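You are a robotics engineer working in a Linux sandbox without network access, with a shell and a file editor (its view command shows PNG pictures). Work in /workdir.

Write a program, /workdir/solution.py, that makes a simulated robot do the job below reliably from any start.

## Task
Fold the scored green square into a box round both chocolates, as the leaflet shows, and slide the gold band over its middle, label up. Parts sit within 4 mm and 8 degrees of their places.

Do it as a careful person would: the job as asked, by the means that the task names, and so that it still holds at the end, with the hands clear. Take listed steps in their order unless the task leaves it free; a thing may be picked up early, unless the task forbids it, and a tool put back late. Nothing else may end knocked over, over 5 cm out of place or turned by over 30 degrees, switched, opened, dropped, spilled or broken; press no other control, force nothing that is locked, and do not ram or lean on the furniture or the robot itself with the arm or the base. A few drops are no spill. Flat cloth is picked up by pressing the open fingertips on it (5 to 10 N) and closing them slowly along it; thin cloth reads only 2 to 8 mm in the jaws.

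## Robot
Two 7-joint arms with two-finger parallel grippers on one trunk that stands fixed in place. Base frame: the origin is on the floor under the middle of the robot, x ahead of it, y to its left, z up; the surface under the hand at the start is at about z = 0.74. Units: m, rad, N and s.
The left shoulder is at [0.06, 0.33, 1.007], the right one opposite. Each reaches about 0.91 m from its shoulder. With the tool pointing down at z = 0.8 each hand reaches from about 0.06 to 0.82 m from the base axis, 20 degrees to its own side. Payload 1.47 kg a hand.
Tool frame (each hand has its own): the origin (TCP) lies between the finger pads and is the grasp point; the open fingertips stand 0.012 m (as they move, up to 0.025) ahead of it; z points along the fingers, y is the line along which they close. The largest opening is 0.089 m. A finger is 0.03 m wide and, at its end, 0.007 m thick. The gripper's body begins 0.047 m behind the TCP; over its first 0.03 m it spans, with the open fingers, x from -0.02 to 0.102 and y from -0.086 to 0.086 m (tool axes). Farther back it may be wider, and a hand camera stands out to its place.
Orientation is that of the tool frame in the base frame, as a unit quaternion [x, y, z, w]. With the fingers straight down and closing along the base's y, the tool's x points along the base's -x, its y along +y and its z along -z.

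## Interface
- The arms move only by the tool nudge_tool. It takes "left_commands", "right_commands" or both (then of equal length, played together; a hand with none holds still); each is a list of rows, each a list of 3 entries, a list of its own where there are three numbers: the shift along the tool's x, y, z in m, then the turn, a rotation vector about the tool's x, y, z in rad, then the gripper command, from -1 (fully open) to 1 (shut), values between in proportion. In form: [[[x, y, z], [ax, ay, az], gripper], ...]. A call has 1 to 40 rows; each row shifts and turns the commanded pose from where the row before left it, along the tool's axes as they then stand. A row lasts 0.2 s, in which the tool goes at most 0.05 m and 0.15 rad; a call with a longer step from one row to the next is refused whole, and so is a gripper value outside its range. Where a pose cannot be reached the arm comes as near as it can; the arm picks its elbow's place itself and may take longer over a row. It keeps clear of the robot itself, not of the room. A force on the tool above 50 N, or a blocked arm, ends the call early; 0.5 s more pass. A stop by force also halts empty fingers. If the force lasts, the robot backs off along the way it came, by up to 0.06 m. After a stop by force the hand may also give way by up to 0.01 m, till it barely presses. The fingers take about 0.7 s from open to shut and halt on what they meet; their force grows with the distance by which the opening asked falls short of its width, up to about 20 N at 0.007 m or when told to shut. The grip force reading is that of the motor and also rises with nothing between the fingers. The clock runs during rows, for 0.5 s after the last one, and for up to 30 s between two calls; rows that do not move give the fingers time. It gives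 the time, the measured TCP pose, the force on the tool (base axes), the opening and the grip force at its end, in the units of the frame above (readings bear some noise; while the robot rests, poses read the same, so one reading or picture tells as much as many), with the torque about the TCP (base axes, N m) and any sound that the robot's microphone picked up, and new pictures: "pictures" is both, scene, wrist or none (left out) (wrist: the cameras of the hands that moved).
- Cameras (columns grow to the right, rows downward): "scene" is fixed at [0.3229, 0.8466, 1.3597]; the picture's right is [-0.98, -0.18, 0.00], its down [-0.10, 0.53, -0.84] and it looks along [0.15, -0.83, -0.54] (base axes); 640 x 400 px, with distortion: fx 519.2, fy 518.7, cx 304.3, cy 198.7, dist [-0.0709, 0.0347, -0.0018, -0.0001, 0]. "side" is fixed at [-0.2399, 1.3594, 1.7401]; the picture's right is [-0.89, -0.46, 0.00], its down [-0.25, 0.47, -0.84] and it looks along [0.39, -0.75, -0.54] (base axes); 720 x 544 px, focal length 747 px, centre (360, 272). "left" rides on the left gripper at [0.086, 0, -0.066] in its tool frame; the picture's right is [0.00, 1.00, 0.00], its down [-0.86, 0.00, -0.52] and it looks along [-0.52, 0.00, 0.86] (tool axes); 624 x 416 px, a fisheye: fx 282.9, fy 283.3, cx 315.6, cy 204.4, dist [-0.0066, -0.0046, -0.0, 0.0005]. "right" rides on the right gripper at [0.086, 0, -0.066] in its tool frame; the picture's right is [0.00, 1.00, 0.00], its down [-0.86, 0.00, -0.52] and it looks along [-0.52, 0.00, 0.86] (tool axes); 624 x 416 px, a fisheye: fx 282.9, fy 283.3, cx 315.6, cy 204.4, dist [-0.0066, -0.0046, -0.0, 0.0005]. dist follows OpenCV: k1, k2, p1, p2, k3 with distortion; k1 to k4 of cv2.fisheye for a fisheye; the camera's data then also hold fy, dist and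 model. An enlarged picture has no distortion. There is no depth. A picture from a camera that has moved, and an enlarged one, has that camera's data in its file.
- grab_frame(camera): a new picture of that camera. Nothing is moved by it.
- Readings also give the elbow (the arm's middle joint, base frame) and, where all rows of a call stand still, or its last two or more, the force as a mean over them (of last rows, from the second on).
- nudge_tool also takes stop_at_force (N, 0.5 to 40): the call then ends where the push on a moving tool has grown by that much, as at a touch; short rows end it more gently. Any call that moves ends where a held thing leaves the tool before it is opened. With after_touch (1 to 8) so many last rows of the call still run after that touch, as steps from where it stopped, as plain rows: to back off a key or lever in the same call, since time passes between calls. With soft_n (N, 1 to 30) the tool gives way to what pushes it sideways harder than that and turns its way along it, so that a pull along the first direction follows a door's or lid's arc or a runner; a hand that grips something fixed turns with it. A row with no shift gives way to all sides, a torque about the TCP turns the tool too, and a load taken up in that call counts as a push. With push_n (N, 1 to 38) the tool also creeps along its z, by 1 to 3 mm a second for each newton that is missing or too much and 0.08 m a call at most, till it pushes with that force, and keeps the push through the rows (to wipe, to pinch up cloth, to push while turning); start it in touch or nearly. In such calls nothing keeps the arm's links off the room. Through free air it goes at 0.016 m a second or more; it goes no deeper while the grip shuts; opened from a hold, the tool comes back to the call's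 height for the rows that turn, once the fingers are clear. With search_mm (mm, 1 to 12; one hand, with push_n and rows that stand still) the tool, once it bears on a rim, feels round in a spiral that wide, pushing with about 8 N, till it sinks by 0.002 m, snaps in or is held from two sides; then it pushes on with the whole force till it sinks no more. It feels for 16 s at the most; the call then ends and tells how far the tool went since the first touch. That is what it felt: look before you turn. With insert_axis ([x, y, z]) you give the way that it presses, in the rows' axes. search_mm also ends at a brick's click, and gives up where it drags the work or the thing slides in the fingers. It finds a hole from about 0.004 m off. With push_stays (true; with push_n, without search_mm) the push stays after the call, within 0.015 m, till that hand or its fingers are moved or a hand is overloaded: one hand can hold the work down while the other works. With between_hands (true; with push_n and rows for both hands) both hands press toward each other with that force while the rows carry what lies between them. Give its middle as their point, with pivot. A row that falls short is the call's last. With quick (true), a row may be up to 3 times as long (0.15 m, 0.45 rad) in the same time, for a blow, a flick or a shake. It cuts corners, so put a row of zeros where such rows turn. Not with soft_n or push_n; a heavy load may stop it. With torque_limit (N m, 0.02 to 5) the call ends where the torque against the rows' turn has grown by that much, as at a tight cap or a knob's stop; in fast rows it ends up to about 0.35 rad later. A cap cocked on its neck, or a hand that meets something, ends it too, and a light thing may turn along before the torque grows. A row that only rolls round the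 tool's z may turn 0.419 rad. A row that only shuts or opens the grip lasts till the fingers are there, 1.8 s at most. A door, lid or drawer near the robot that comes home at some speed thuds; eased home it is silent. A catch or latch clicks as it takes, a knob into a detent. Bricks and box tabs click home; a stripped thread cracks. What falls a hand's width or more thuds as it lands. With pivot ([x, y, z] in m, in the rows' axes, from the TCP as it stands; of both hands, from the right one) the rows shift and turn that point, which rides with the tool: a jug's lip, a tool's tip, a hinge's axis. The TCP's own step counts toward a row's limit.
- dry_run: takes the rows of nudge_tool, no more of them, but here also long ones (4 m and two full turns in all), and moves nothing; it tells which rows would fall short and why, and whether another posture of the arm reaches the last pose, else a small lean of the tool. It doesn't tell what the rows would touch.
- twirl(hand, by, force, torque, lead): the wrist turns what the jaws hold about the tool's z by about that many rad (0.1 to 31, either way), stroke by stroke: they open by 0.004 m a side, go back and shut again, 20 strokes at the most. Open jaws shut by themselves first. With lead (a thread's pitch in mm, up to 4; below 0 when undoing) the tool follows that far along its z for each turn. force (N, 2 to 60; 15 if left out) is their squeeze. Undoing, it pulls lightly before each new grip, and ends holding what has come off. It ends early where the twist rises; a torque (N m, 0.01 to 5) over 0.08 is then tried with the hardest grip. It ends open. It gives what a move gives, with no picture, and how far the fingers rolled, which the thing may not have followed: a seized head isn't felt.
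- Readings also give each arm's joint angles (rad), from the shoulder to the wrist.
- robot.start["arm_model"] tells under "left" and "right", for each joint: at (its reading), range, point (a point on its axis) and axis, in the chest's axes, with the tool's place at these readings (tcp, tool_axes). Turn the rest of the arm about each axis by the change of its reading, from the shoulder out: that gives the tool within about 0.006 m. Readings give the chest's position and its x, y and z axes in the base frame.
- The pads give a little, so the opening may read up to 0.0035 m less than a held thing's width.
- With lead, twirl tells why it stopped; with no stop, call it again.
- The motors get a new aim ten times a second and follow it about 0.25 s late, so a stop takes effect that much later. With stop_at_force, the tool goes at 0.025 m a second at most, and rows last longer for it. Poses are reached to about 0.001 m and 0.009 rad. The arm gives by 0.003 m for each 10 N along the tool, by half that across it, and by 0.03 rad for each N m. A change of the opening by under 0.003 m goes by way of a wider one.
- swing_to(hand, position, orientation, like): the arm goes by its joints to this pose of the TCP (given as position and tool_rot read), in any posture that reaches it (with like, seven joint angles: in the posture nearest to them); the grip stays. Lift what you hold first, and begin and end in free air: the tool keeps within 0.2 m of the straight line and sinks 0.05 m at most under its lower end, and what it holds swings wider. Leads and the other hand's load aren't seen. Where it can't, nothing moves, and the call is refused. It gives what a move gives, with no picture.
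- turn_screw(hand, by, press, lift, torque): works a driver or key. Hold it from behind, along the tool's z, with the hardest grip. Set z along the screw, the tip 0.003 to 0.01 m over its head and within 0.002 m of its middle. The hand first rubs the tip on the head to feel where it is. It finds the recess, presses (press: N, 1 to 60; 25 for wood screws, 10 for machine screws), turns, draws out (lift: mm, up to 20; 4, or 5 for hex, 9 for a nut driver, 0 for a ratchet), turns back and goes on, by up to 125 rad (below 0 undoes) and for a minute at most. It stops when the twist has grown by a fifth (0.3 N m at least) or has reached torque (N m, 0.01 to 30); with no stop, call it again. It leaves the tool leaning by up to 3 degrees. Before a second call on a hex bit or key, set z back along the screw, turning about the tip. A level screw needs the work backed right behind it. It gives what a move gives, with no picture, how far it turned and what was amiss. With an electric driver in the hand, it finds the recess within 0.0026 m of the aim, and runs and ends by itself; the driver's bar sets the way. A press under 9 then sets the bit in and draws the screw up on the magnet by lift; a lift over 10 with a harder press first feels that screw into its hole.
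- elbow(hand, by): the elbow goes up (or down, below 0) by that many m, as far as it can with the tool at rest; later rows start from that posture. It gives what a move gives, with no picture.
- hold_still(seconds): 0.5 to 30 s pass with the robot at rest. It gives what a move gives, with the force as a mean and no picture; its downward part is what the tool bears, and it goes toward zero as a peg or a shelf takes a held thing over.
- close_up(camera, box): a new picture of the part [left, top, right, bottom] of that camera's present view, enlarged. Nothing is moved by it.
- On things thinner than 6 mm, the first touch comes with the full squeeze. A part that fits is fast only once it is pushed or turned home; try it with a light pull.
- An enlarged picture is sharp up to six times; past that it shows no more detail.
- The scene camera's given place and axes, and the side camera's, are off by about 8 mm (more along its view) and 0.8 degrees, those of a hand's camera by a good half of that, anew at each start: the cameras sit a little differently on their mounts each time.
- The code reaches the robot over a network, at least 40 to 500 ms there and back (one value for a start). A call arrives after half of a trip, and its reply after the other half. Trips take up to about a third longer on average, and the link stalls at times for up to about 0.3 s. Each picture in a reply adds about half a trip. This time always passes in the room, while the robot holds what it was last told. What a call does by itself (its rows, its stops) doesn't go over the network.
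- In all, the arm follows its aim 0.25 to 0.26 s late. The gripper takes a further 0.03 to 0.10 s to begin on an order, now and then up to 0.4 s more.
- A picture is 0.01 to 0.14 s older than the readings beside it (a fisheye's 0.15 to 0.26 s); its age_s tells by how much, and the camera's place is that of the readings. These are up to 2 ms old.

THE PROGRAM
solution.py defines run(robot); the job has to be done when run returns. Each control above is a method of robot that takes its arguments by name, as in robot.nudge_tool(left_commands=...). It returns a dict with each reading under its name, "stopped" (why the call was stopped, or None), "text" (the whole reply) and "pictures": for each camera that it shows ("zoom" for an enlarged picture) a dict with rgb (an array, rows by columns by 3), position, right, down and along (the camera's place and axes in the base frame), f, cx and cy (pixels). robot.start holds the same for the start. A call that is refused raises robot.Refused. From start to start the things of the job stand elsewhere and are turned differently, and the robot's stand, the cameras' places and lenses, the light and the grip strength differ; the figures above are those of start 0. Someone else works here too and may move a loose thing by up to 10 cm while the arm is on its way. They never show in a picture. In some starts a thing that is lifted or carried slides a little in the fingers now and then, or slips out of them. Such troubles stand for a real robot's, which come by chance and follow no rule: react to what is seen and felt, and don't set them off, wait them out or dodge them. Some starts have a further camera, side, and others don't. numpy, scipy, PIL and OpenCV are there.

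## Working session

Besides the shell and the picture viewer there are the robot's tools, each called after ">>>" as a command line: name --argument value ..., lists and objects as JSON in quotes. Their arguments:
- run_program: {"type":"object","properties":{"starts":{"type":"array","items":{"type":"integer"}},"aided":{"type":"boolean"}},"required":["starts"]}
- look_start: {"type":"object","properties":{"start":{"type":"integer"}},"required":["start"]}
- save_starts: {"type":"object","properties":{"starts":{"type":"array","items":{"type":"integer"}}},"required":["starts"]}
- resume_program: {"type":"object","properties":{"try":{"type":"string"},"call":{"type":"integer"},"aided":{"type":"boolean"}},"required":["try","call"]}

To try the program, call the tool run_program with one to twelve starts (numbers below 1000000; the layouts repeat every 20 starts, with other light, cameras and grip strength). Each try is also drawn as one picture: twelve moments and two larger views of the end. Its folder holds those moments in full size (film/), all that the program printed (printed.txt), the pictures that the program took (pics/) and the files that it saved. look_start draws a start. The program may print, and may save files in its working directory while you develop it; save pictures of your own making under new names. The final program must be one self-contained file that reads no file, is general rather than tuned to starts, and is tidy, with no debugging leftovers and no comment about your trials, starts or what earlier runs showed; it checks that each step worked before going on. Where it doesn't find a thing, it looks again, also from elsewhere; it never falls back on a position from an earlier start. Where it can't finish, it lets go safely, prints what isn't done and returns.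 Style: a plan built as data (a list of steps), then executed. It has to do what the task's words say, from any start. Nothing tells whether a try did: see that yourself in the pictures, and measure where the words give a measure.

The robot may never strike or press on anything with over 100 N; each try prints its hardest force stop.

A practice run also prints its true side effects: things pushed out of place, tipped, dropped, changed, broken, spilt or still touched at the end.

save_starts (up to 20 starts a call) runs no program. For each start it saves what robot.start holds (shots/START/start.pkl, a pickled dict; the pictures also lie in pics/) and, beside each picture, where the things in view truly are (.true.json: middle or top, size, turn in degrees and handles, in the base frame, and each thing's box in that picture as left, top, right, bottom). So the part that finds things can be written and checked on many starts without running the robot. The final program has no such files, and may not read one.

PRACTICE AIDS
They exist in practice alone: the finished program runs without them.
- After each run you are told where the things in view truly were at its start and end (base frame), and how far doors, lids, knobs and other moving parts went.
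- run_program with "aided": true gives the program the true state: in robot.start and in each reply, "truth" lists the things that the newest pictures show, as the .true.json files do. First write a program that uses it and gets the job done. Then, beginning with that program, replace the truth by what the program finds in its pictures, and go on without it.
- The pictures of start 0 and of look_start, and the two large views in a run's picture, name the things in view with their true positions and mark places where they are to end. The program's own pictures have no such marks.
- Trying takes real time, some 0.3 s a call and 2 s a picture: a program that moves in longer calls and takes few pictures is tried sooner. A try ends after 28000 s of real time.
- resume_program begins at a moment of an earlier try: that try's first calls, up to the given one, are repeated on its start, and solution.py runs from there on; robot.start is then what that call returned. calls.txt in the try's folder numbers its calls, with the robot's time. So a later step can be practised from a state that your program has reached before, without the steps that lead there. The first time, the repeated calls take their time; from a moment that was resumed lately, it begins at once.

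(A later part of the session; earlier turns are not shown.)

```bash
cd /workdir; cat src/a_head.py src/c_arms.py
```

```text
"""Fold the scored green square into a box round two chocolates and slide the gold band over it.

Lengths are in mm and angles in degrees throughout; they are converted where the robot is called.
Everything is found with the two hand cameras, by fitting the outlines of known shapes to the pictures.
"""
from collections import namedtuple

import cv2
import numpy as np
from scipy.spatial.transform import Rotation as Rot

TABLE = 740.0
UP = np.array([0.0, 0.0, 1.0])
HAND = {1: 'left', -1: 'right'}
SIDES = (1, -1)


class Amiss(Exception):
    """A step has not come out as it should."""


def vec(*values):
    return np.array(values, float)


def cos(angle):
    return np.cos(np.radians(angle))


def sin(angle):
    return np.sin(np.radians(angle))


def heading(angle):
    return vec(cos(angle), sin(angle), 0)


def turn(axis, angle):
    return Rot.from_rotvec(np.asarray(axis, float) * np.radians(angle))


def nearest_half_turn(angle, near):
    """The angle, give or take half turns, that lies nearest to another."""
    return (angle - near + 90) % 180 - 90 + near


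class Frame:
    """Level axes on the table; side -1 turns them by half a turn."""

    def __init__(self, x, y, yaw, side=1):
        self.origin = vec(x, y, TABLE)
        self.x = heading(yaw) * side
        self.y = np.cross(UP, self.x)
        self.axes = np.array([self.x, self.y, UP])

    def __call__(self, x, y, z):
        return self.origin + vec(x, y, z) @ self.axes

    def local(self, point):
        return (point - self.origin) @ self.axes.T


# ---------------------------------------------------------------- arms

Way = namedtuple('Way', 'place tool width rows', defaults=(None, None, None, 1))
OPEN = 89
FINGER_CORNER = vec(-15, 0, finger_reach(0))
POSTURES = {
    (1, 'reach in'): [-0.4, 0.3, 0, 2.2, 1.1, 1.1, -2.7], (-1, 'reach in'): [0.8, 0.6, 0, 1.6, 1.3, 0.7, -2.2],
    (1, 'end'): [-0.4, 0.1, 0, 2.3, 0.6, 0.9, 0.9], (-1, 'end'): [0.8, 0.5, 0, 1.7, 0.5, 0.8, 1.8],
    (1, 'side'): [0, 0.4, 0, 1.8, 0.1, 1.3, 0.2], (-1, 'side'): [1.0, 0.5, 0, 1.7, -0.5, 0.9, -1.7],
    (1, 'down'): [0, 0, 0, 2.2, 0, 1, 0], (-1, 'down'): [0.6, 0.2, 0, 1.9, 0, 1, -2.4]}


def lean(out, tilt, camera_under=False):
    """The tool pointing down and leaning back toward a level direction, its camera on top or underneath."""
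    x = out if camera_under else -out
    return turn(np.cross(UP, out), tilt) * Rot.from_matrix(np.array([x, np.cross(-UP, x), -UP]).T)


def at(point, tool, part, width=None, rows=1):
    """The waypoint that brings a part of the hand, given in its own axes, to a point."""
    return Way(point - tool.apply(part), tool, width, rows)


def pause(rows):
    return Way(rows=rows)


class Arms:
    """Both arms, commanded by waypoints in the base frame. Side 1 is the left one and -1 the right one."""

    def __init__(self, robot):
        self.robot, self.reading = robot, robot.start
        self.aim = {s: Way(*self.pose(s), min(self.width(s), OPEN)) for s in SIDES}

    def pose(self, s):
        return np.array(self.reading[HAND[s] + '_position']) * 1000, Rot.from_quat(self.reading[HAND[s] + '_tool_rot'])

    def where(self, s, part):
        place, tool = self.pose(s)
        return place + tool.apply(part)

    def width(self, s):
        return self.reading[HAND[s] + '_width'] * 1000

    def force(self, s):
        return np.array(self.reading[HAND[s] + '_contact_force'])

    def grip_force(self, s):
        return self.reading[HAND[s] + '_finger_force']

    def by(self, s, shift, rows=1):
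        return Way(self.aim[s].place + shift, rows=rows)

    def forget_aim(self, s):
        self.aim[s] = Way(*self.pose(s), self.aim[s].width)

    def spread_out(self, s, ways, step, swivel):
        """Waypoints cut into poses that lie one row apart."""
        last, poses = self.aim[s], []
        for way in ways:
            way = Way(*[old if new is None else new for old, new in zip(last, way)])
            change = (last.tool.inv() * way.tool).as_rotvec()
            count = int(np.ceil(max(way.rows, np.linalg.norm(way.place - last.place) / step, np.linalg.norm(change) / swivel)))
            poses += [Way(last.place + (way.place - last.place) * share, last.tool * Rot.from_rotvec(change * share),
                          last.width + (way.width - last.width) * share) for share in np.arange(1, count + 1) / count]
            last = way
        return poses

    def rows(self, s, poses):
        rows = []
        for pose in poses:
            last, self.aim[s] = self.aim[s], pose
            rows.append([(last.tool.inv().apply(pose.place - last.place) / 1000).tolist(),
                         (last.tool.inv() * pose.tool).as_rotvec().tolist(), float(np.clip(1 - 2 * pose.width / OPEN, -1, 1))])
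        return rows

    def move_both(self, ways, step=30, swivel=0.12, **options):
        """Follow each side's waypoints; tell whether the hands arrived."""
        paths = {s: self.spread_out(s, ways[s], step, swivel) for s in ways}
        length = max(map(len, paths.values()))
        paths = {s: path + path[-1:] * (length - len(path)) for s, path in paths.items()}
        for first in range(0, length, 40):
            commands = {HAND[s] + '_commands': self.rows(s, path[first:first + 40]) for s, path in paths.items()}
            self.reading = self.robot.nudge_tool(**commands, **options)
            astray = [s for s in paths if self.reading['stopped'] or np.linalg.norm(self.pose(s)[0] - self.aim[s].place) > 7
                      or (self.pose(s)[1].inv() * self.aim[s].tool).magnitude() > 0.05]
            for s in astray:
                self.forget_aim(s)
            if 'held thing left' in (self.reading['stopped'] or ''):
                s = astray[0]
                done = np.argmin([np.linalg.norm(pose.place - self.aim[s].place) for pose in paths[s]])
                return self.move_both({s: path[done:] for s, path in paths.items()}, step, swivel, **options)
            if astray:
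                return False
        return True

    def move(self, s, *ways, **options):
        return self.move_both({s: ways}, **options)

    def travel(self, s, *ways, **options):
        """A move that has to arrive."""
        if not self.move(s, *ways, **options):
            raise Amiss(f'the {HAND[s]} hand did not get through ({self.reading["stopped"] or "out of reach"})')

    def jaws(self, s, width, wait=0):
        self.move(s, Way(width=width), *[pause(wait)] * (wait > 0))

    def swing(self, s, place, tool, posture):
        self.reading = self.robot.swing_to(hand=HAND[s], position=(place / 1000).tolist(),
                                           orientation=tool.as_quat().tolist(), like=POSTURES[s, posture])
        self.forget_aim(s)
        if np.linalg.norm(self.aim[s].place - place) > 10:
            raise Amiss(f'the {HAND[s]} arm did not get into its posture')

    def press(self, directions, force, tries=8):
        """Creep on along each side's direction till it pushes with about this force; tell whether it does."""
        self.move_both({s: [pause(3)] for s in directions})
        for _ in range(tries):
            lack = {s: force + self.force(s) @ direction for s, direction in directions.items()}
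            if max(lack.values()) < 0.2 * force:
                return True
            self.move_both({s: [self.by(s, direction * np.clip(0.38 * lack[s], 0, 1.8)), pause(3)]
                            for s, direction in directions.items()})
        return False

    def shift_exactly(self, shifts, within):
        """Small shifts, made good by the readings where the joints stick."""
        goals = {s: self.pose(s)[0] + shift for s, shift in shifts.items()}
        along = {s: shift / np.linalg.norm(shift) for s, shift in shifts.items()}
        for _ in range(4):
            lack = {s: (goals[s] - self.pose(s)[0]) @ along[s] for s in shifts}
            if max(map(abs, lack.values())) < within:
                return
            self.move_both({s: [self.by(s, along[s] * 0.8 * lack[s] * (abs(lack[s]) > within)), pause(3)] for s in shifts})

    def squeeze(self, s, width, force, least):
        """Shut on something of about this width; tell whether something at least so wide is held."""
        ask = width - force / 2.9
        for _ in range(3):
            self.jaws(s, ask, wait=3)
            if self.grip_force(s) > 0.7 * force or self.width(s) < least:
                break
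            ask = min(ask - 0.5, self.width(s) - force / 2.9)
        return self.holds(s, least)

    def holds(self, s, least):
        return self.width(s) > max(least, self.aim[s].width + 0.6) and self.grip_force(s) > 1.5

    def wait(self, seconds):
        self.reading = self.robot.hold_still(seconds=seconds)

    def photo(self, s):
        self.wait(0.5)
        picture = self.robot.grab_frame(camera=HAND[s])['pictures'][HAND[s]]
        return Photo(s, picture, (*self.pose(-s), self.width(-s)))
```

```bash
cd /workdir; cat src/g_close.py src/h_plan.py
```

```text
    # ------------------------------------------------------------ closing the box
    # Nothing holds the walls but the band, so from here on one hand clamps the long walls.

    def poker(self, s):
        """Waypoints for the lower corner of the shut fingers, on the box's centre line."""
        card = self.frame(s)
        return lambda x, z, tilt: at(card(x, 0, z), lean(card.x, tilt), FINGER_CORNER, 0)

    def crease_end_point(self, s, overfold):
        """Push the end wall up, lay its point on the chocolate and draw it back, which folds it further."""
        arms, tip = self.arms, self.poker(s)
        arms.travel(s, tip(125, 70, 35), tip(118, 3, 35))
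        arms.travel(s, tip(72.5, 3, 35), tip(72, 17, 38), tip(69, 30, 40), tip(59, 34, 42), step=5)
        arms.move(s, *[tip(50 + 19 * cos(a), 27.2 + 19 * sin(a), 42) for a in (135, 150, 165, 180, 192)], step=3)
        arms.press({s: -UP}, 2)
        arms.move(s, arms.by(s, self.frame(s).x * overfold), step=2)
        arms.press({s: -UP}, 2)
        arms.wait(6)

    def leave_end_point(self, s):
        tip = self.poker(s)
        self.arms.travel(s, tip(27, 45, 42), tip(35, 65, 42), step=6)
        self.arms.travel(s, tip(110, 90, 45))

    def clamp(self, s, force, sidle):
        """Grip both long walls at this hand's end. Where they still gape, take in one and then the other."""
        arms, card = self.arms, self.frame(s)

        def tips(x, y, z, yaw=0):
            return at(card(x, y, z), turn(UP, yaw) * lean(card.x, 52), vec(0, 0, finger_reach(64)))
        arms.jaws(s, OPEN)
        arms.travel(s, tips(110, 0, 90), *([tips(70, 7, 28, 14), tips(58, 7, 17, 14)] if sidle else [tips(62, 0, 34)]))
        arms.travel(s, *[tips(45, 7, 16, 14), tips(45, -7, 16, 14), tips(34, -7, 16)] * sidle, tips(33, 0, 19),
                    step=5, swivel=0.06, stop_at_force=12)
        arms.move(s, Way(width=68, rows=3))
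        if not arms.squeeze(s, 64.5, force, 62) or arms.width(s) > 67.5:
            raise Amiss('the fingers do not hold the long walls')
        self.clamping.add(s)

    def unclamp(self, s):
        out = self.frame(s).x
        self.clamping.discard(s)
        self.arms.move(s, Way(width=OPEN, rows=5))
        self.arms.travel(s, self.arms.by(s, out * 30 + UP * 20), self.arms.by(s, out * 90 + UP * 70), step=15)

    def close_left_end(self):
        """The left hand folds its end in and holds it there, till the long walls pinch it."""
        arms = self.arms
        for s in SIDES:
            self.stand_by(s)
        self.look(1, -1)
        tip = self.poker(-1)
        arms.travel(-1, tip(60, 80, 54), tip(27, 30, 54))
        arms.move(-1, tip(26, 21, 54), step=3, stop_at_force=5)
        arms.press({-1: -UP}, 5)
        self.look(-1)
        self.crease_end_point(1, 5.5)
        arms.move(1, arms.by(1, UP * 2), arms.by(1, UP * 2 - self.frame(1).x * 11), step=2)
        arms.press({1: -UP}, 4)
        arms.travel(-1, tip(32, 40, 54), tip(80, 85, 52))
        folded = {('end wall', 1): 95, ('end point', 1): 97, ('tab', 1, 1): 90, ('tab', 1, -1): 90}
        self.look(-1, expect=folded)
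        self.clamp(-1, 8.5, sidle=True)
        self.leave_end_point(1)
        folded |= {('end point', 1): 65} | {('side wall', k): 91.5 for k in SIDES} | {('tab', -1, k): 90 for k in SIDES}
        self.folds['end point', 1] = 65
        self.look(1, -1, expect=folded)
        if self.fold_of('end wall', 1) < 88 or min(self.fold_of('side wall', k) for k in SIDES) < 85:
            raise Amiss('the long walls do not hold the left end in')
        self.folds |= folded

    def close_right_end(self):
        """The left hand takes the clamp over, lightly, so that the right end can still be pushed in."""
        arms = self.arms
        if 1 not in self.clamping:
            self.clamp(1, 6, sidle=False)
        if -1 in self.clamping:
            self.unclamp(-1)
        self.look(-1)
        self.crease_end_point(-1, 1)
        self.leave_end_point(-1)
        tip, folded = self.poker(-1), {('end wall', -1): 95}
        self.folds |= {('end point', -1): 65, ('end wall', -1): 83}
        arms.travel(-1, tip(110, 7, 35))
        arms.travel(-1, tip(73, 7, 35), step=5)
        for force in (5, 7, 9, 11):
            arms.press({-1: -self.frame(-1).x}, force)
            self.look(1, -1, expect=folded)
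            if self.fold_of('end wall', -1) > 93:
                break
        arms.jaws(1, arms.aim[1].width - 3.2, wait=3)
        arms.travel(-1, tip(110, 20, 35), tip(110, 90, 45))
        self.look(1, -1, expect=folded)
        if self.fold_of('end wall', -1) < 88:
            arms.jaws(1, arms.aim[1].width + 3.2, wait=3)
            raise Amiss('the right end does not stay in')
        self.folds |= folded

    def fold_long_points(self):
        """One finger lays the first point down and the other brings the second over it; both then press."""
        arms, card = self.arms, self.frame(-1)

        def fingers(first, second, z, rows=1):
            part = vec(FINGER_CORNER[0], 0, finger_reach(second - first))
            return at(card(15, (first + second) / 2, z), lean(card.x, 55), part, second - first, rows)
        arms.jaws(-1, 85)
        arms.travel(-1, fingers(-42, 43, 95), fingers(-42, 43, 47))
        arms.travel(-1, fingers(-28, 57, 48), fingers(-18, 67, 45), fingers(-12, 73, 41), fingers(-10, 75, 39), step=4)
        arms.move(-1, fingers(-10, 21, 39, 12), pause(3))
        arms.move(-1, fingers(-10, 21, 28.5), step=2, stop_at_force=12)
        arms.press({-1: -UP}, 8)
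        arms.wait(10)
        arms.travel(-1, fingers(-10, 21, 45), step=3)
        arms.travel(-1, fingers(-10, 21, 80), at(card(110, 0, 90), lean(card.x, 45), FINGER_CORNER))
        folded = {('side point', 1): 57, ('side point', -1): 47}
        self.look(1, -1, expect=folded)
        if min(self.fold_of(*hinge) for hinge in folded) < 33:
            raise Amiss('the long points do not stay over')
        self.folds |= folded

    # ------------------------------------------------------------ the band

    def see_band(self, photos):
        band, agree = self.eyes.track_band(photos, self.band)
        if agree < 0.75:
            raise Amiss('the band is no longer where it was seen, label up')
        self.band = band

    def carry_band(self, goal, out):
        """Take the band from above and stand it at the goal, with its hole along out."""
        arms, part = self.arms, vec(0, 0, finger_reach(BAND_SIZE[1]) - 6)

        def over_band():
            return lean(heading(nearest_half_turn(self.band[3], 130 if self.band[0] > 500 else 100)), 0, True)
        self.go_home(-1)
        arms.jaws(-1, OPEN)
        arms.swing(-1, vec(430, -100, 950), over_band(), 'down')
        photos = [self.gaze(-1, self.band[:3], arms.aim[-1].tool, 230)]
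        self.see_band(photos)
        tool = over_band()
        arms.travel(-1, at(self.band[:3] + UP * 70, tool, part), at(self.band[:3] + UP * 45, tool, part), step=20)
        self.see_band(photos + [arms.photo(-1)])
        arms.travel(-1, at(self.band[:3], over_band(), part), step=3, stop_at_force=5)
        if not arms.squeeze(-1, BAND_SIZE[1], 14, 67):
            raise Amiss('the fingers missed the band')
        tool = lean(out, 0)
        arms.travel(-1, arms.by(-1, UP * 60), step=20)
        arms.travel(-1, at(goal + out * 15 + UP * 80, tool, part), at(goal + UP * 32, tool, part), step=20)
        if not arms.holds(-1, 67):
            raise Amiss('the band slipped out of the fingers')
        self.set_down(-1, at(goal + UP * (BAND_SIZE[2] / 2 - 1), tool, part), width=OPEN)
        self.band = vec(*arms.where(-1, part), np.degrees(np.arctan2(out[1], out[0])), 0, 0)
        arms.travel(-1, arms.by(-1, UP * 40), at(goal + out * 30 + UP * 90, lean(out, 20), part))

    def band_on_box(self):
        """Measure the band where the box shows through it; give its middle in the right hand's axes of the box."""
        def shape(state):
            faces = band_shape(state)
            return faces[:-1] + [(panel, 0) for panel, _ in card_shape(self.card)] + [faces[0], faces[-1]]
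        photos = self.look(1, -1, screen=band_shape(self.band))
        band, agree = self.eyes.track_band(photos, self.band, (4, 4, 1, 4, 1, 1), shape)
        if agree < 0.6:
            raise Amiss('the band is not round the box, label up')
        self.band = band
        return self.frame(-1).local(band[:3])

    def grip_band(self):
        """Take the standing band by its sides, leaning away from the box; give how it sits in the hand."""
        arms, part = self.arms, vec(0, 0, finger_reach(BAND_SIZE[1]))
        out = heading(nearest_half_turn(self.band[3], self.card[2] + 180))
        middle, tool = self.band[:3] + out * 2 + UP * 0.7, lean(out, 55)
        arms.travel(-1, at(middle + out * 50 + UP * 42, tool, part, OPEN))
        arms.travel(-1, at(middle, tool, part), step=5, stop_at_force=8)
        if not arms.squeeze(-1, BAND_SIZE[1], 17, 67):
            raise Amiss('the fingers missed the band')
        place, tool = arms.pose(-1)
        return tool.inv().apply(self.band[:3] - place) * (1, 0, 1)

    def slide_band(self):
        """Lift the box a little and pass the band over it, skewed at first so that it meets one point at a time."""
        arms, card = self.arms, self.frame(-1)
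        if np.linalg.norm(card.local(self.band[:3])[:2] - (135, 0)) > 25 or abs(nearest_half_turn(self.band[3] - self.card[2], 0)) > 15:
            self.carry_band(card(135, 0, 0), card.x)
        photos = [self.gaze(-1, self.band[:3], lean(card.x, tilt), 210) for tilt in (20, 55)]
        self.see_band(photos)
        part = self.grip_band()
        arms.travel(-1, arms.by(-1, UP * 8), step=4)
        arms.travel(-1, at(card(90, 0, 26), lean(card.x, 55), part), step=15)
        photos = self.look(1, -1)
        self.band = vec(*arms.where(-1, part), self.card[2], 0, 0)
        band, agree = self.eyes.track_band(photos[1:], self.band, (2, 2, 1, 1, 3, 0))
        if agree < 0.7 or not arms.holds(-1, 67):
            raise Amiss('the band slipped in the fingers')
        place, tool = arms.pose(-1)
        part, card = tool.inv().apply(band[:3] - place) * (1, 0, 1), self.frame(-1)
        level = band_turn(vec(0, 0, 0, band[3], 0, 0)) * band_turn(band).inv() if abs(band[4]) > 4 else Rot.identity()

        def along(x, lift=0):
            tool = turn(UP, np.interp(x, [20, 35], [0, -7])) * level * lean(card.x, 55)
            return at(card(x, 0, BAND_SIZE[2] / 2 + lift), tool, part)
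        arms.travel(-1, along(68, 8), along(66, 2), step=10)
        arms.press({-1: -UP}, 2)
        lift = arms.aim[-1].place[2] - along(66).place[2]
        arms.shift_exactly({1: UP * 2.5}, 0.4)
        self.card[3] = 2.5
        if not arms.move(-1, *[along(x, lift) for x in (52, 42, 35, 28, 20, 0)], step=3, stop_at_force=16):
            arms.move(-1, along(42, lift), along(135, lift), step=4)
            arms.shift_exactly({1: -UP * 2.5}, 0.4)
            self.card[3] = 0
            raise Amiss('the band catches on the box')
        arms.shift_exactly({1: -UP * 1.8}, 0.4)
        self.card[3] = 1
        self.folds |= {(name, s): angle for name, angle in (('side point', 85), ('end point', 83)) for s in SIDES}
        self.band = vec(*arms.where(-1, part), self.card[2], 0, 0)
        self.centre_band()

    def centre_band(self):
        """With the band in the fingers, bring it to the middle of the box and let it go."""
        for _ in range(TRIES):
            off = self.band_on_box() * (1, 1, 0)
            if np.linalg.norm(off) < 1.2:
                break
            shift = -off @ self.frame(-1).axes
            self.arms.shift_exactly({-1: shift}, 0.5)
            self.band[:3] += shift
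        self.arms.move(-1, Way(width=OPEN, rows=4))
        self.arms.travel(-1, self.arms.by(-1, self.frame(-1).x * 80 + UP * 70), step=15)

    def free_the_box(self):
        for _ in range(TRIES):
            if np.linalg.norm(self.band_on_box()[:2]) < 3:
                self.unclamp(1)
                return
            self.grip_band()
            self.centre_band()
        raise Amiss('the band does not stay on the middle of the box')

    def square_the_ends(self):
        """Press both end points down, push them home under the long points and ease the walls back upright."""
        arms, tips = self.arms, {s: self.poker(s) for s in SIDES}
        out = {s: self.frame(s).x for s in SIDES}
        arms.move_both({s: [tips[s](70, 80, 42), tips[s](38, 45, 42)] for s in SIDES})
        arms.move_both({s: [tips[s](38, 28.5, 42)] for s in SIDES}, step=4, stop_at_force=8)
        arms.press({s: -UP for s in SIDES}, 2.5)
        arms.move_both({s: [arms.by(s, -out[s] * 4), pause(2)] for s in SIDES}, step=1.5)
        arms.shift_exactly({s: out[s] * 1.5 for s in SIDES}, 0.4)
        arms.move_both({s: [arms.by(s, UP * 12)] for s in SIDES}, step=3)
        arms.move_both({s: [tips[s](110, 90, 45)] for s in SIDES})

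    def finish(self):
        self.band_on_box()
        self.square_the_ends()
        self.folds |= {('end wall', s): 92.5 for s in SIDES} | {('end point', s): 85 for s in SIDES}
        off = np.linalg.norm(self.band_on_box()[:2])
        walls = [self.fold_of(kind, s) for kind in ('end wall', 'side wall') for s in SIDES]
        if not all(86 < wall < 96 for wall in walls):
            raise Amiss('the walls do not stand square')
        if off > 4:
            raise Amiss('the band is off the middle of the box')
        for s in SIDES:
            self.arms.travel(s, self.rise(s), Way(Frame(*SPOT, s)(190, 0, 190)))

    # ------------------------------------------------------------ after a mishap

    def let_go(self, s):
        """Stand down whatever the hand holds, free the box, and draw back."""
        arms = self.arms
        if s in self.clamping:
            self.unclamp(s)
        elif arms.holds(s, 30):
            height = arms.pose(s)[0][2] - TABLE
            if height > 60 and np.linalg.norm(arms.pose(s)[0][:2] - SPOT[:2]) < 170:
                arms.move(s, Way(Frame(*SPOT, s)(190, 0, height)))
            arms.move(s, arms.by(s, -UP * max(height - 40, 0)), step=4, stop_at_force=3)
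            self.set_down(s, arms.by(s, UP * (TABLE + 18 - arms.aim[s].place[2])), width=min(arms.width(s) + 15, OPEN))
        place, tool = arms.pose(s)
        if place[2] < TABLE + 110:
            back = -tool.apply(UP)
            arms.move(s, arms.by(s, UP * 8 + back * 25), arms.by(s, UP * 60 + back * 80), step=12)

    def start_afresh(self):
        """Both hands let go, and everything is looked for anew."""
        for s in SIDES:
            self.let_go(s)
        self.find_card()
        if self.band is not None:
            self.find_loose_things()

    def free_right_hand(self):
        """The left hand keeps the box shut."""
        if self.clamping != {-1}:
            self.let_go(-1)
        else:
            self.let_go(1)

    def find_band_again(self):
        """The left hand keeps the box shut, while the right one looks for the band."""
        self.let_go(-1)
        self.go_home(-1)
        self.photos = [self.gaze(-1, vec(x, y, TABLE), resting(-1), 330) for x, y in ((400, -250), (470, -50), (420, 130))]
        band = self.eyes.search_band(self.photos)
        if band is None:
            raise Amiss('the gold band is not in sight, label up')
        self.band = band

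    def carry_on(self):
        """Nothing needs undoing."""


# ---------------------------------------------------------------- the plan

Step = namedtuple('Step', 'name action arguments remedy')
PLAN = [
    Step('find the green square', Job.get_ready, (), Job.carry_on),
    Step('true the right camera', Job.calibrate, (-1,), Job.start_afresh),
    Step('true the left camera', Job.calibrate, (1,), Job.start_afresh),
    Step('find the chocolates and the band', Job.find_loose_things, (), Job.start_afresh),
    Step('clear the work place', Job.clear_work_place, (), Job.start_afresh),
    Step('bring the card to the work place', Job.bring_card, (), Job.start_afresh),
    Step('fold the left tabs', Job.fold_tabs, (1,), Job.start_afresh),
    Step('fold the right tabs', Job.fold_tabs, (-1,), Job.start_afresh),
    Step('raise the right short wall', Job.raise_end_wall, (-1,), Job.start_afresh),
    Step('raise the left short wall', Job.raise_end_wall, (1,), Job.start_afresh),
    Step('raise the far long wall', Job.raise_side_wall, (1,), Job.start_afresh),
    Step('raise the near long wall', Job.raise_side_wall, (-1,), Job.start_afresh),
    Step('lay in the first chocolate', Job.pack_chocolate, (-1,), Job.start_afresh),
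    Step('lay in the second chocolate', Job.pack_chocolate, (1,), Job.start_afresh),
    Step('fold in the left short point', Job.close_left_end, (), Job.start_afresh),
    Step('fold in the right short point', Job.close_right_end, (), Job.free_right_hand),
    Step('fold over the long points', Job.fold_long_points, (), Job.free_right_hand),
    Step('slide the band on', Job.slide_band, (), Job.find_band_again),
    Step('let go of the box', Job.free_the_box, (), Job.free_right_hand),
    Step('square the ends and check the box', Job.finish, (), Job.carry_on),
]


def attempt(job, step):
    """Do a step, with its remedy before each new try; tell whether it worked."""
    for number in range(TRIES + 1):
        try:
            if number:
                step.remedy(job)
            step.action(job, *step.arguments)
            return True
        except (Amiss, job.arms.robot.Refused) as trouble:
            print(f'{step.name}: {trouble}')
    return False


def run(robot):
    job = Job(robot)
    for number, step in enumerate(PLAN):
        if not attempt(job, step):
            for s in (-1, 1):
                try:
                    job.let_go(s)
                except (Amiss, robot.Refused) as trouble:
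                    print(f'letting go: {trouble}')
            print('Not done:', '; '.join(rest.name for rest in PLAN[number:]))
            return
    print('The box is folded round both chocolates, with the band on its middle.')
```

```bash
cd /workdir; cat src/e_job.py; tail -16 runs/029_start9/calls.txt | cut -c1-260; cat dev/dbg.py
```

```text
# ---------------------------------------------------------------- the job

SPOT = (415, 305, 100)
SHOULDER = {1: vec(60, 330), -1: vec(60, -330)}
HOME = {1: vec(390, 560, 990), -1: vec(410, -250, 990)}
LOOKOUTS = [(-1, vec(440, -20, 990)), (-1, vec(410, -330, 990)), (-1, HOME[-1]), (1, vec(440, 270, 990)), (1, HOME[1])]
CALIBRATION_LOOKS = [(0, 52, 0, 240), (45, 30, 0, 320), (20, 10, 50, 200), (20, 10, -50, 200), (0, 40, 0, 190)]
CAMERA, GAZE = vec(86, 0, -66), vec(-sin(20), 0, cos(20))
CHOCOLATE_LEAN, CHOCOLATE_PLACE = 36, 21.5
TRIES = 3


def own_side(s, toward_robot=0):
    """The level direction from the work toward a hand's own side."""
    return heading(SPOT[2] + s * toward_robot) * s


def resting(s):
    return lean(own_side(s, 10), 31)


def in_the_way(point, card, margin):
    """Whether a thing lies where the card will be drawn along, or where the hands will work on it."""
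    x, y, _ = Frame(*SPOT).local(point)
    path = np.linalg.norm(np.linspace(card[:2], SPOT[:2], 20) - point[:2], axis=1)
    return (np.hypot(x, y) < 140 + margin or (abs(x) < 185 + margin and abs(y) < 50 + margin)
            or path.min() < min(100 + margin, path[0] - 10))


class Job:
    """What is known of the things, and the moves that the plan is made of."""

    def __init__(self, robot):
        self.arms, self.eyes = Arms(robot), Eyes()
        self.folds = dict(zip(HINGES, FLAT))
        self.card = self.band = None
        self.loose, self.packed, self.photos = [], [], []
        self.clamping = set()

    # ------------------------------------------------------------ getting about

    def frame(self, s):
        """The card's axes, turned so that this side's hand is toward +x."""
        return Frame(*self.card[:3], s)

    def rise(self, s, height=170):
        place = self.arms.aim[s].place
        return Way(vec(*place[:2], max(place[2], TABLE + height)))

    def go_home(self, s):
        self.arms.travel(s, self.rise(s), Way(HOME[s]), step=45)
        self.arms.swing(s, HOME[s], resting(s), 'reach in')

    def stand_by(self, s, posture='reach in'):
        """Wait beside the work, in the posture for what comes next."""
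        spot = Frame(*SPOT, s)
        tool = {'reach in': lean(spot.x, 45), 'end': lean(spot.x, 10, True), 'side': lean(-spot.y, 20, True)}[posture]
        self.arms.travel(s, self.rise(s), Way(spot(190, 0, 170)), step=40)
        self.arms.swing(s, spot(190, 0, 170), tool, posture)

    # ------------------------------------------------------------ looking

    def gaze(self, s, point, tool, distance):
        self.arms.travel(s, at(point, tool, CAMERA + GAZE * distance), step=45)
        return self.arms.photo(s)

    def look_round(self, shift):
        for s in SIDES:
            self.go_home(s)
        self.photos = []
        for s, place in LOOKOUTS:
            self.arms.travel(s, Way(place + vec(shift, 0, 0), resting(s), 0), step=45)
            self.photos.append(self.arms.photo(s))

    def look(self, *sides, expect=None, screen=(), photos=()):
        """Measure the card. Folds that are expected to have changed are measured freely."""
        expect = expect or {}
        photos = [*photos, *map(self.arms.photo, sides)]
        choices = [list((self.folds | expect).values())] + [list(self.folds.values())] * bool(expect)
        spread = [12 if hinge in expect else 3 for hinge in HINGES]
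        place = self.card
        for _ in range(2):
            card = self.eyes.track_card(photos, [vec(*place[:4], *folds) for folds in choices], spread, screen)
            if card is not None:
                self.card = card
                return photos
            place = self.eyes.search_card(photos, choices[0], self.card[2] + vec(0, 35, -35))
            if place is None:
                break
        raise Amiss('the card is not where it was, or not in the shape it should have')

    def fold_of(self, *hinge):
        return self.card[INDEX[hinge]]

    def find_card(self):
        for shift in (0, -70, 50):
            self.look_round(shift)
            yaws = range(10, 190, 30) if self.card is None else self.card[2] + vec(0, 30, -30, 60, -60)
            card = self.eyes.search_card(self.photos, list(self.folds.values()), yaws)
            if card is not None:
                self.card = card
                return
        raise Amiss('the green square is not in sight')

    def get_ready(self):
        self.arms.move_both({s: [Way(HOME[s], width=0)] for s in SIDES}, step=45)
        self.find_card()

    def calibrate(self, s):
        middle = vec(*self.card[:2], TABLE)
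        photos = [self.gaze(s, middle, lean(own_side(s, around), tilt) * turn(UP, roll), distance)
                  for around, tilt, roll, distance in CALIBRATION_LOOKS]
        self.arms.travel(s, self.rise(s), Way(HOME[s], resting(s)), step=45)
        card = self.eyes.calibrate(photos, self.card)
        if card is None:
            raise Amiss(f'the {HAND[s]} camera\'s pictures of the green square do not agree')
        self.card = card

    def find_loose_things(self):
        for shift in (None, 0, -70, 50):
            if shift is not None:
                self.look_round(shift)
            self.band = self.eyes.search_band(self.photos)
            found = self.eyes.search_chocolates(self.photos, self.band)
            self.loose = [place for place in found if not self.in_box(place)][:2 - len(self.packed)]
            if self.band is not None and len(self.loose) + len(self.packed) == 2:
                return
        raise Amiss('the gold band is not in sight' if self.band is None else 'a chocolate is not in sight')

    def in_box(self, place):
        x, y, _ = self.frame(1).local(place)
        return abs(x) < 45 and abs(y) < 32

    # ------------------------------------------------------------ chocolates

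    def clearance(self, place, out):
        """How far open fingers round a chocolate, leaning toward out, stay from the other things."""
        others = [other for other in self.loose if np.linalg.norm(other - place) > 25] + band_parts(self.band)
        offsets = (np.array(others) - place) @ np.array([out, np.cross(UP, out)]).T
        gaps = np.abs([offsets[:, 0] - 13, np.abs(offsets[:, 1]) - 37]).T - (32, 7)
        return np.linalg.norm(gaps.clip(0), axis=1).min() - 20

    def grasp_chocolate(self, s, place):
        """Pick up the chocolate that was seen at this place; give where it sits in the hand."""
        arms, part = self.arms, vec(-6, 0, finger_reach(38) + 1)
        wish = (45 if s > 0 else 65) if place[0] > 560 else 20
        around = max(range(wish - 45, wish + 31, 15), key=lambda a: min(self.clearance(place, own_side(s, a)), 8) - abs(a - wish) / 20)
        tool = lean(own_side(s, around), CHOCOLATE_LEAN)
        arms.jaws(s, 62)
        arms.travel(s, self.rise(s))
        photos = [self.gaze(s, place, tool, 230)]
        place, agree = self.eyes.track_chocolate(photos, place)
        if agree < 0.7:
            raise Amiss('the chocolate is no longer where it was seen')
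        arms.travel(s, at(place + UP * 60, tool, part), at(place + UP * 32, tool, part), step=20)
        place, agree = self.eyes.track_chocolate(photos + [arms.photo(s)], place)
        if agree < 0.75:
            raise Amiss('the chocolate moved while the hand came down')
        place[2] = np.clip(place[2], TABLE + 9, TABLE + 15)
        if not arms.move(s, at(place + UP * 24, tool, part), at(place, tool, part), step=2, stop_at_force=4):
            if arms.where(s, part)[2] > place[2] + 6:
                raise Amiss('the fingers met something on the way down to the chocolate')
            arms.move(s, arms.by(s, UP * 2))
        arms.move(s, Way(width=46, rows=2))
        if not arms.squeeze(s, 38.5, 6, 33):
            raise Amiss('the fingers missed the chocolate')
        arms.travel(s, arms.by(s, UP * 65), step=20)
        return part

    def chocolate_in_hand(self, s, part):
        """Look how the chocolate sits in the fingers; give that, and the photo."""
        photo = self.arms.photo(s)
        place, agree = self.eyes.track_chocolate([photo], self.arms.where(s, part), (5, 5, 2))
        if agree < 0.6 or not self.arms.holds(s, 33):
            raise Amiss('the chocolate slipped out of the fingers')
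        tcp, tool = self.arms.pose(s)
        return tool.inv().apply(place - tcp) * (1, 0, 1), photo

    def set_down(self, s, *ways, width):
        """Lower what is held till it lands, and let go."""
        self.arms.move(s, *ways, step=1.5, stop_at_force=3)
        self.arms.jaws(s, width, wait=3)

    def free_place(self, near, margin):
        others = [other for other in self.loose + band_parts(self.band) if np.linalg.norm((other - near)[:2]) > 30]
        places = [vec(x, y, TABLE) for x in range(350, 540, 20) for y in range(-200, 120, 20)]
        places = [place for place in places if not in_the_way(place, self.card, margin + 15)
                  and np.linalg.norm(place[:2] - self.card[:2]) > 125 + margin
                  and all(np.linalg.norm((place - other)[:2]) > 65 + margin for other in others)]
        if not places:
            raise Amiss('there is no free place on the table')
        return min(places, key=lambda place: np.linalg.norm(place[:2] - (430, 30)))

    def move_chocolate_aside(self, index):
        s = 1 if self.loose[index][1] > 150 else -1
        goal = self.free_place(self.loose[index], 20) + UP * 9
        self.go_home(-s)
        part = self.grasp_chocolate(s, self.loose[index])
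        tool = lean(own_side(s, 20), CHOCOLATE_LEAN)
        self.arms.travel(s, at(goal + UP * 65, tool, part))
        part, _ = self.chocolate_in_hand(s, part)
        self.arms.travel(s, at(goal + UP * 14, tool, part), step=15)
        self.set_down(s, at(goal, tool, part), width=55)
        self.loose[index] = self.arms.where(s, part)
        self.go_home(s)

    def clear_work_place(self):
        for index, place in enumerate(self.loose):
            if in_the_way(place, self.card, 20):
                self.move_chocolate_aside(index)
        if any(in_the_way(part, self.card, 35) for part in band_parts(self.band)):
            self.carry_band(self.free_place(self.band[:3], 40), own_side(-1))
            self.go_home(-1)

    def pack_chocolate(self, s):
        """Each hand lays one chocolate into its own end of the box, the left hand the one nearer to it."""
        if s in self.packed:
            return
        def nearest():
            return min(range(len(self.loose)), key=lambda i: -s * self.loose[i][1])
        if np.linalg.norm(self.loose[nearest()][:2] - SHOULDER[s]) > 740:
            self.move_chocolate_aside(nearest())
        index = nearest()
        self.go_home(-s)
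        self.stand_by(s)
        self.look(s)
        part = self.grasp_chocolate(s, self.loose[index])
        card = self.frame(s)
        self.arms.travel(s, at(card(130, 0, 80), lean(card.x, CHOCOLATE_LEAN), part),
                         at(card(75, 0, 85), lean(card.x, CHOCOLATE_LEAN), part))
        part, photo = self.chocolate_in_hand(s, part)
        self.look(photos=[photo])
        card = self.frame(s)
        tool = lean(card.x, CHOCOLATE_LEAN)
        self.arms.travel(s, *[at(card(x, 0, z), tool, part) for x, z in ((45, 75), (32, 45), (CHOCOLATE_PLACE, 22))], step=8)
        self.set_down(s, at(card(CHOCOLATE_PLACE, 0, 10), tool, part), width=43)
        self.arms.travel(s, at(card(26, 0, 24), tool, part), at(card(75, 0, 110), tool, part), step=10)
        photos = self.look(s)
        place, agree = self.eyes.track_chocolate(photos, self.frame(s)(CHOCOLATE_PLACE, 0, 10), (5, 5, 1))
        if agree < 0.6 or np.linalg.norm(self.frame(s).local(place) - (CHOCOLATE_PLACE, 0, 10)) > 8:
            raise Amiss('the chocolate does not lie in its end of the box')
        self.packed.append(s)
        del self.loose[index]

403 711.4 s hold_still
404 711.5 s grab_frame
405 715.2 s nudge_tool
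406 716.8 s nudge_tool
407 718.0 s nudge_tool
408 720.4 s nudge_tool
409 723.8 s nudge_tool
410 725.9 s nudge_tool
411 727.5 s nudge_tool
412 729.9 s nudge_tool
413 730.7 s nudge_tool
414 731.5 s nudge_tool
415 732.2 s nudge_tool
416 734.7 s nudge_tool
417 737.0 s nudge_tool
418 740.0 s nudge_tool

# ---- debug wrapper (development only)
import pickle, time, traceback, sys
np.set_printoptions(precision=1, suppress=True, linewidth=200)
LOG = []
def log(*a): LOG.append(' '.join(str(x) for x in a))
class Spy:
    def __init__(s, robot): s.robot, s.start, s.Refused, s.n, s.T, s.choc, s.t = robot, robot.start, robot.Refused, 0, {}, [], 0
    def __getattr__(s, k):
        def f(**kw):
            s.n += 1; r = getattr(s.robot, k)(**kw); s.t = r.get('t', s.t)
            t = r.get('truth')
            if t:
                t = t['things'] if isinstance(t, dict) else t
                s.T.update({x['name'].replace('scored green square ', ''): x for x in t})
                s.choc = [np.array(x['centre']) * 1000 for x in t if 'choc' in x['name']]
            if r.get('stopped'): log('    stop', s.n, caller(), r['stopped'][:70])
            return r
        return f
def caller():
    return '<'.join(f.name for f in traceback.extract_stack()[::-1] if f.name not in ('f', 'caller', 'move', 'move_both', 'travel', 'w', '<lambda>', 'wrapped'))[:48]
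def true_card(spy, yaw):
    c = spy.T.get('scored green square')
    if not c: return None
    flip = 1 if cos(c['yaw'] - yaw) > 0 else -1
    E, S = {flip: 'right', -flip: 'left'}, {flip: 'back', -flip: 'front'}
    nm = lambda h: f'{E[h[1]]} {S[h[2]]} tab' if h[0] == 'tab' else (E if h[0][0] == 'e' else S)[h[1]] + ' ' + h[0].split()[1]
    return np.array([c['centre'][0] * 1000, c['centre'][1] * 1000, nearest_half_turn(c['yaw'], yaw), 0] + [spy.T.get(nm(h), {}).get('now', np.nan) for h in HINGES])
def fmt(x): return ' '.join('%3.0f' % v + (' |' if i in (3, 5, 7, 9) else '') for i, v in enumerate(x[4:]))
def hook(cls, name, after):
    old = getattr(cls, name)
    def w(self, *a, **k):
        r = old(self, *a, **k); after(self, r, *a, **k); return r
    setattr(cls, name, w)
def after_look(j, r, *a, **k):
    t = true_card(SPY, j.card[2]); F = np.round([j.arms.force(s) for s in SIDES]).astype(int).tolist()
    log(f'  {SPY.n:3d} {caller()[11:].replace("look<", "")[:22]:22s} {fmt(j.card)} @{j.card[:3]} F{F}'.replace(', ', ','))
    if t is not None: log(f'      {"true":22s} {fmt(t)} d{j.card[:3] - t[:3]}', 'choc', [j.frame(1).local(c)[:2].round().astype(int).tolist() for c in SPY.choc if j.in_box(c)])
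def after_choc(e, r, *a, **k):
    if 'search' in caller(): return
    log('    choc', r[0], '%.2f' % r[1], 'err', min((r[0] - c for c in SPY.choc), key=np.linalg.norm) if SPY.choc else '')
def after_band(e, r, *a, **k):
    if 'search' in caller(): return
    b = SPY.T.get('gold paper band')
    log('    band', r[0], '%.2f' % r[1], *(('err', r[0][:3] - np.array(b['centre']) * 1000, '%.1f' % nearest_half_turn(r[0][3] - b['yaw'], 0), 'tilt', b['tilt']) if b else ()))
hook(Job, 'look', after_look); hook(Eyes, 'track_chocolate', after_choc); hook(Eyes, 'track_band', after_band)
hook(Arms, 'squeeze', lambda a, r, s, *x: log('    squeeze', s, r, 'ask %.1f w %.1f f %.1f' % (a.aim[s].width, a.width(s), a.grip_force(s))))
hook(Job, 'calibrate', lambda j, r, s: log('    mount', s, j.eyes.mount[s].round(2).tolist(), j.card[:3]))
hook(Job, 'find_loose_things', lambda j, r: log('    loose', j.loose, j.band))
hook(Job, 'band_on_box', lambda j, r: log('    band on box', r))
hook(Arms, 'shift_exactly', lambda a, r, *x: log('    shifted', [a.pose(s)[0] for s in x[0]]))
hook(Arms, 'press', lambda a, r, d, f, *x: r or log('    PRESS short', caller(), f, [a.force(s) for s in d]))
_attempt, _run, _print = attempt, run, print
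def print(*a): log('!!', *a); _print(SPY.n, *a)
def attempt(job, step):
    log(f'== {step.name} (call {SPY.n}, {SPY.t:.0f} s)'); return _attempt(job, step)
def run(robot):
    global SPY
    SPY = Spy(robot)
    try: _run(SPY)
    except Exception: log(traceback.format_exc()); raise
    finally: open('log.txt', 'w').write('\n'.join(LOG) + '\n')
```

```bash
cd /workdir; cat src/d_eyes.py; cat dev/kin.py; cat dev/b.sh
```

```text
# ---------------------------------------------------------------- finding things

MAP_GRAIN = 2.0
MAP = np.stack(np.meshgrid(np.arange(150, 760, MAP_GRAIN), np.arange(-480, 620, MAP_GRAIN)), -1)
CARD_NUDGE = vec(0.5, 0.5, 0.5, 1, *[2] * 12)
BAND_NUDGE = vec(0.5, 0.5, 1, 1, 2, 2)


def band_parts(band):
    """Three points along the band, each with about 18 mm of it round about."""
    return [band[:3] + heading(band[3] + 90) * along for along in (-22, 0, 22)]


class Eyes:
    """Finds the card, the chocolates and the band in photos."""

    def __init__(self):
        self.mount = {s: np.zeros(6) for s in SIDES}

    def views(self, photos, colour, middle, radius, screen=()):
        return [View(photo, self.mount[photo.side], colour, middle, radius, screen) for photo in photos]

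    def blobs(self, photos, colour, height, least_area, most_area):
        """Places of a colour's patches at a height over the table, on which all photos that show them agree."""
        points = np.dstack([MAP, np.full(MAP.shape[:2], TABLE + height)])
        seen, known = np.zeros((2, *MAP.shape[:2]))
        for photo in photos:
            place, axes = photo.pose(self.mount[photo.side])
            rays = (points - place) @ axes.T
            pixels = photo.pixels(rays)
            clear = (1 - photo.blocked(rays, pixels, self.mount[photo.side])) * (rays[..., 2] > 0)
            clear = clear / np.linalg.norm(rays, axis=2) ** 4
            seen += clear * photo.sample(photo.masks[colour], pixels)
            known += clear
        mask = cv2.morphologyEx((seen > 0.6 * known).astype(np.uint8), cv2.MORPH_CLOSE, np.ones((3, 3), np.uint8))
        _, _, stats, middles = cv2.connectedComponentsWithStats(mask)
        return [vec(*(MAP[0, 0] + middle * MAP_GRAIN), TABLE + height)
                for area, middle in zip(stats[1:, cv2.CC_STAT_AREA] * MAP_GRAIN ** 2, middles[1:]) if least_area < area < most_area]

    def clearest(self, photos, point, count):
        """The photos that show a point best."""
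        def rank(photo):
            ray = photo.axes @ (point - photo.position)
            ring = (point + CIRCLE * 30 - photo.position) @ photo.axes.T
            hidden = photo.sample(photo.hidden, photo.pixels(ring[None]), 1.0).mean()
            return np.linalg.norm(ray) * (1 + 3 * hidden) + 1e4 * (ray[2] < 0)
        return sorted(photos, key=rank)[:count]

    @staticmethod
    def match(views, shape, guess, spread, nudge, **options):
        """A shape fitted to views: its state, the misfit, and how well the outlines agree."""
        def mismatch(state, coarse):
            drawn = shape(state)
            return np.concatenate([view.mismatch(drawn, coarse) for view in views])
        state, misfit = fit(mismatch, np.array(guess, float), np.array(spread, float), nudge, **options)
        agree, in_sight = np.array([view.overlap(shape(state)) for view in views]).T
        return state, misfit, np.average(agree, weights=in_sight + 1e-6) * (in_sight.max() > 0.25)

    def search_card(self, photos, folds, yaws):
        """The card wherever it lies, or None."""
        best = None
        for point in self.blobs(photos, 'green', 8, 2000, 45000):
            views = self.views(self.clearest(photos, point, 1), 'green', point, 140)
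            for yaw in yaws:
                found = self.match(views, card_shape, [*point[:2], yaw, 0, *folds], [40, 40, 40, 4] + [0] * 12,
                                   CARD_NUDGE, levels=(16, 8, 4))
                if found[2] > 0.85 and (best is None or found[1] < best[1]):
                    best = found
        return None if best is None else best[0] * (np.arange(16) != 3)

    def track_card(self, photos, guesses, hinge_spread, screen=()):
        """The card near the likeliest of the guesses, or None."""
        views = self.views(photos, 'green', vec(*guesses[0][:2], TABLE + 15), 125, screen)
        fits = [self.match(views, card_shape, guess, [8, 8, 6, 0, *hinge_spread], CARD_NUDGE) for guess in guesses]
        state, _, agree = min(fits, key=lambda found: found[1])
        return state if agree > 0.87 else None

    def calibrate(self, photos, card):
        """Fit one camera's mount, and the flat card, to its photos; give the card, or None if they disagree."""
        s = photos[0].side
        views = self.views(photos, 'green', vec(*card[:2], TABLE + 5), 130)

        def mismatch(values, coarse):
            drawn = card_shape(values[:16])
            return np.concatenate([view.mismatch(drawn, coarse, values[16:]) for view in views])
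        values = np.concatenate([card[:4], FLAT, np.zeros(6)])
        nudge = np.concatenate([CARD_NUDGE, [0.5] * 3, [0.15] * 3])
        rough, _ = fit(mismatch, values, vec(15, 15, 8, 0, *[0] * 12, 6, 6, 6, 0.6, 0.6, 0.6), nudge, levels=(16, 8, 4))
        values, _ = fit(mismatch, values, vec(15, 15, 8, 0, *[1.5] * 12, 6, 6, 6, 0.6, 0.6, 0.6), nudge, levels=(2,), start=rough)
        for view in views:
            view.mount = values[16:]
        if min(view.overlap(card_shape(values[:16]))[0] for view in views) < 0.94:
            return None
        self.mount[s] = values[16:]
        return values[:16]

    def track_chocolate(self, photos, guess, spread=(10, 10, 3)):
        views = self.views(photos, 'gold', guess, 44)
        state, _, agree = self.match(views, chocolate_shape, guess, spread, vec(0.5, 0.5, 1))
        return state, agree

    def track_band(self, photos, guess, spread=(10, 10, 3, 15, 5, 5), shape=band_shape, **options):
        views = self.views(photos, 'gold', guess[:3], 68)
        state, _, agree = self.match(views, shape, guess, spread, BAND_NUDGE, **options)
        return state, agree

    def search_chocolates(self, photos, band):
        """All chocolates that lie on the table, the surest first."""
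        found = []
        for point in self.blobs(photos, 'gold', 12, 600, 4500):
            seeds = [point + offset for offset in [np.zeros(3), *CIRCLE[::4] * 20]]
            for seed in seeds:
                if all(np.linalg.norm(seed - state) > 32 for _, state in found):
                    state, agree = self.track_chocolate(self.clearest(photos, seed, 2), seed)
                    if agree > 0.7 and 4 < state[2] - TABLE < 21 and all(np.linalg.norm(state - other) > 32 for _, other in found):
                        found.append((agree, state))
                    elif seed is seeds[0] and agree < 0.35:
                        break
        return [state for _, state in sorted(found, key=lambda item: -item[0])
                if band is None or min(np.linalg.norm((state - part)[:2]) for part in band_parts(band)) > 24]

    def search_band(self, photos):
        """The band wherever it stands, or None. Its label parts it into two gold patches."""
        points = self.blobs(photos, 'gold', 32, 150, 4500)
        pairs = [(a, b) for i, a in enumerate(points) for b in points[:i] if 35 < np.linalg.norm(a - b) < 70]
        seeds = [((a + b) / 2, np.degrees(np.arctan2(*(a - b)[1::-1])) + 90) for a, b in pairs]
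        seeds += [(point, yaw) for point in points for yaw in range(0, 180, 45)]
        best = (None, 0.7)
        for point, yaw in seeds:
            guess = vec(*point[:2], TABLE + 20, yaw, 0, 0)
            state, agree = self.track_band(self.clearest(photos, point, 2), guess, (15, 15, 3, 30, 0, 4), levels=(8, 4))
            if agree > best[1] and 12 < state[2] - TABLE < 30:
                best = (state, agree)
            if best[1] > 0.85:
                break
        return best[0]

import sys,pickle,numpy as np
sys.path.insert(0,'dev')
from lib import *
from scipy.optimize import least_squares
st=pickle.load(open('shots/0/start.pkl','rb'))
AM=st['arm_model']; CH=np.array(st['chest position'])
def fk(h,q):
    m=AM[h]; J=[dict(at=a,point=p,axis=x) for a,p,x in zip(m['at'],m['point'],m['axis'])]
    R=Rot.identity(); t=np.zeros(3); pts=[]
    for j,a in zip(J,q):
        pts.append(R.apply(j['point'])+t+CH)
        r=Rot.from_rotvec(np.array(j['axis'])/np.linalg.norm(j['axis'])*(a-j['at'])); c=np.array(j['point'])
        t=R.apply(c-r.apply(c))+t; R=R*r
    return R.apply(m['tcp'])+t+CH, R*Rot.from_matrix(np.array(m['tool_axes']).T), np.array(pts)
def ik(h,p,R,q0,w=0.01):
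    lo,hi=np.array(AM[h]['range']).T
    def f(q,w):
        a,b,_=fk(h,q); return np.r_[(a-p)*5,(b*R.inv()).as_rotvec(),w*(q-q0)*[1,1,2,1,1,1,.1]]
    q=least_squares(f,np.clip(q0,lo+.01,hi-.01),bounds=(lo,hi),args=(w,)).x
    return q,np.abs(f(q,0)).max()
#!/bin/bash
# b.sh [final]
cd /workdir; if [ "$1" = final ]; then cat src/[a-h]_*.py > solution.py; else cat src/[a-h]_*.py dev/dbg.py "$@" > solution.py; fi; python3 -m py_compile solution.py && echo built; python3 -m pyflakes solution.py 2>/dev/null | head
```

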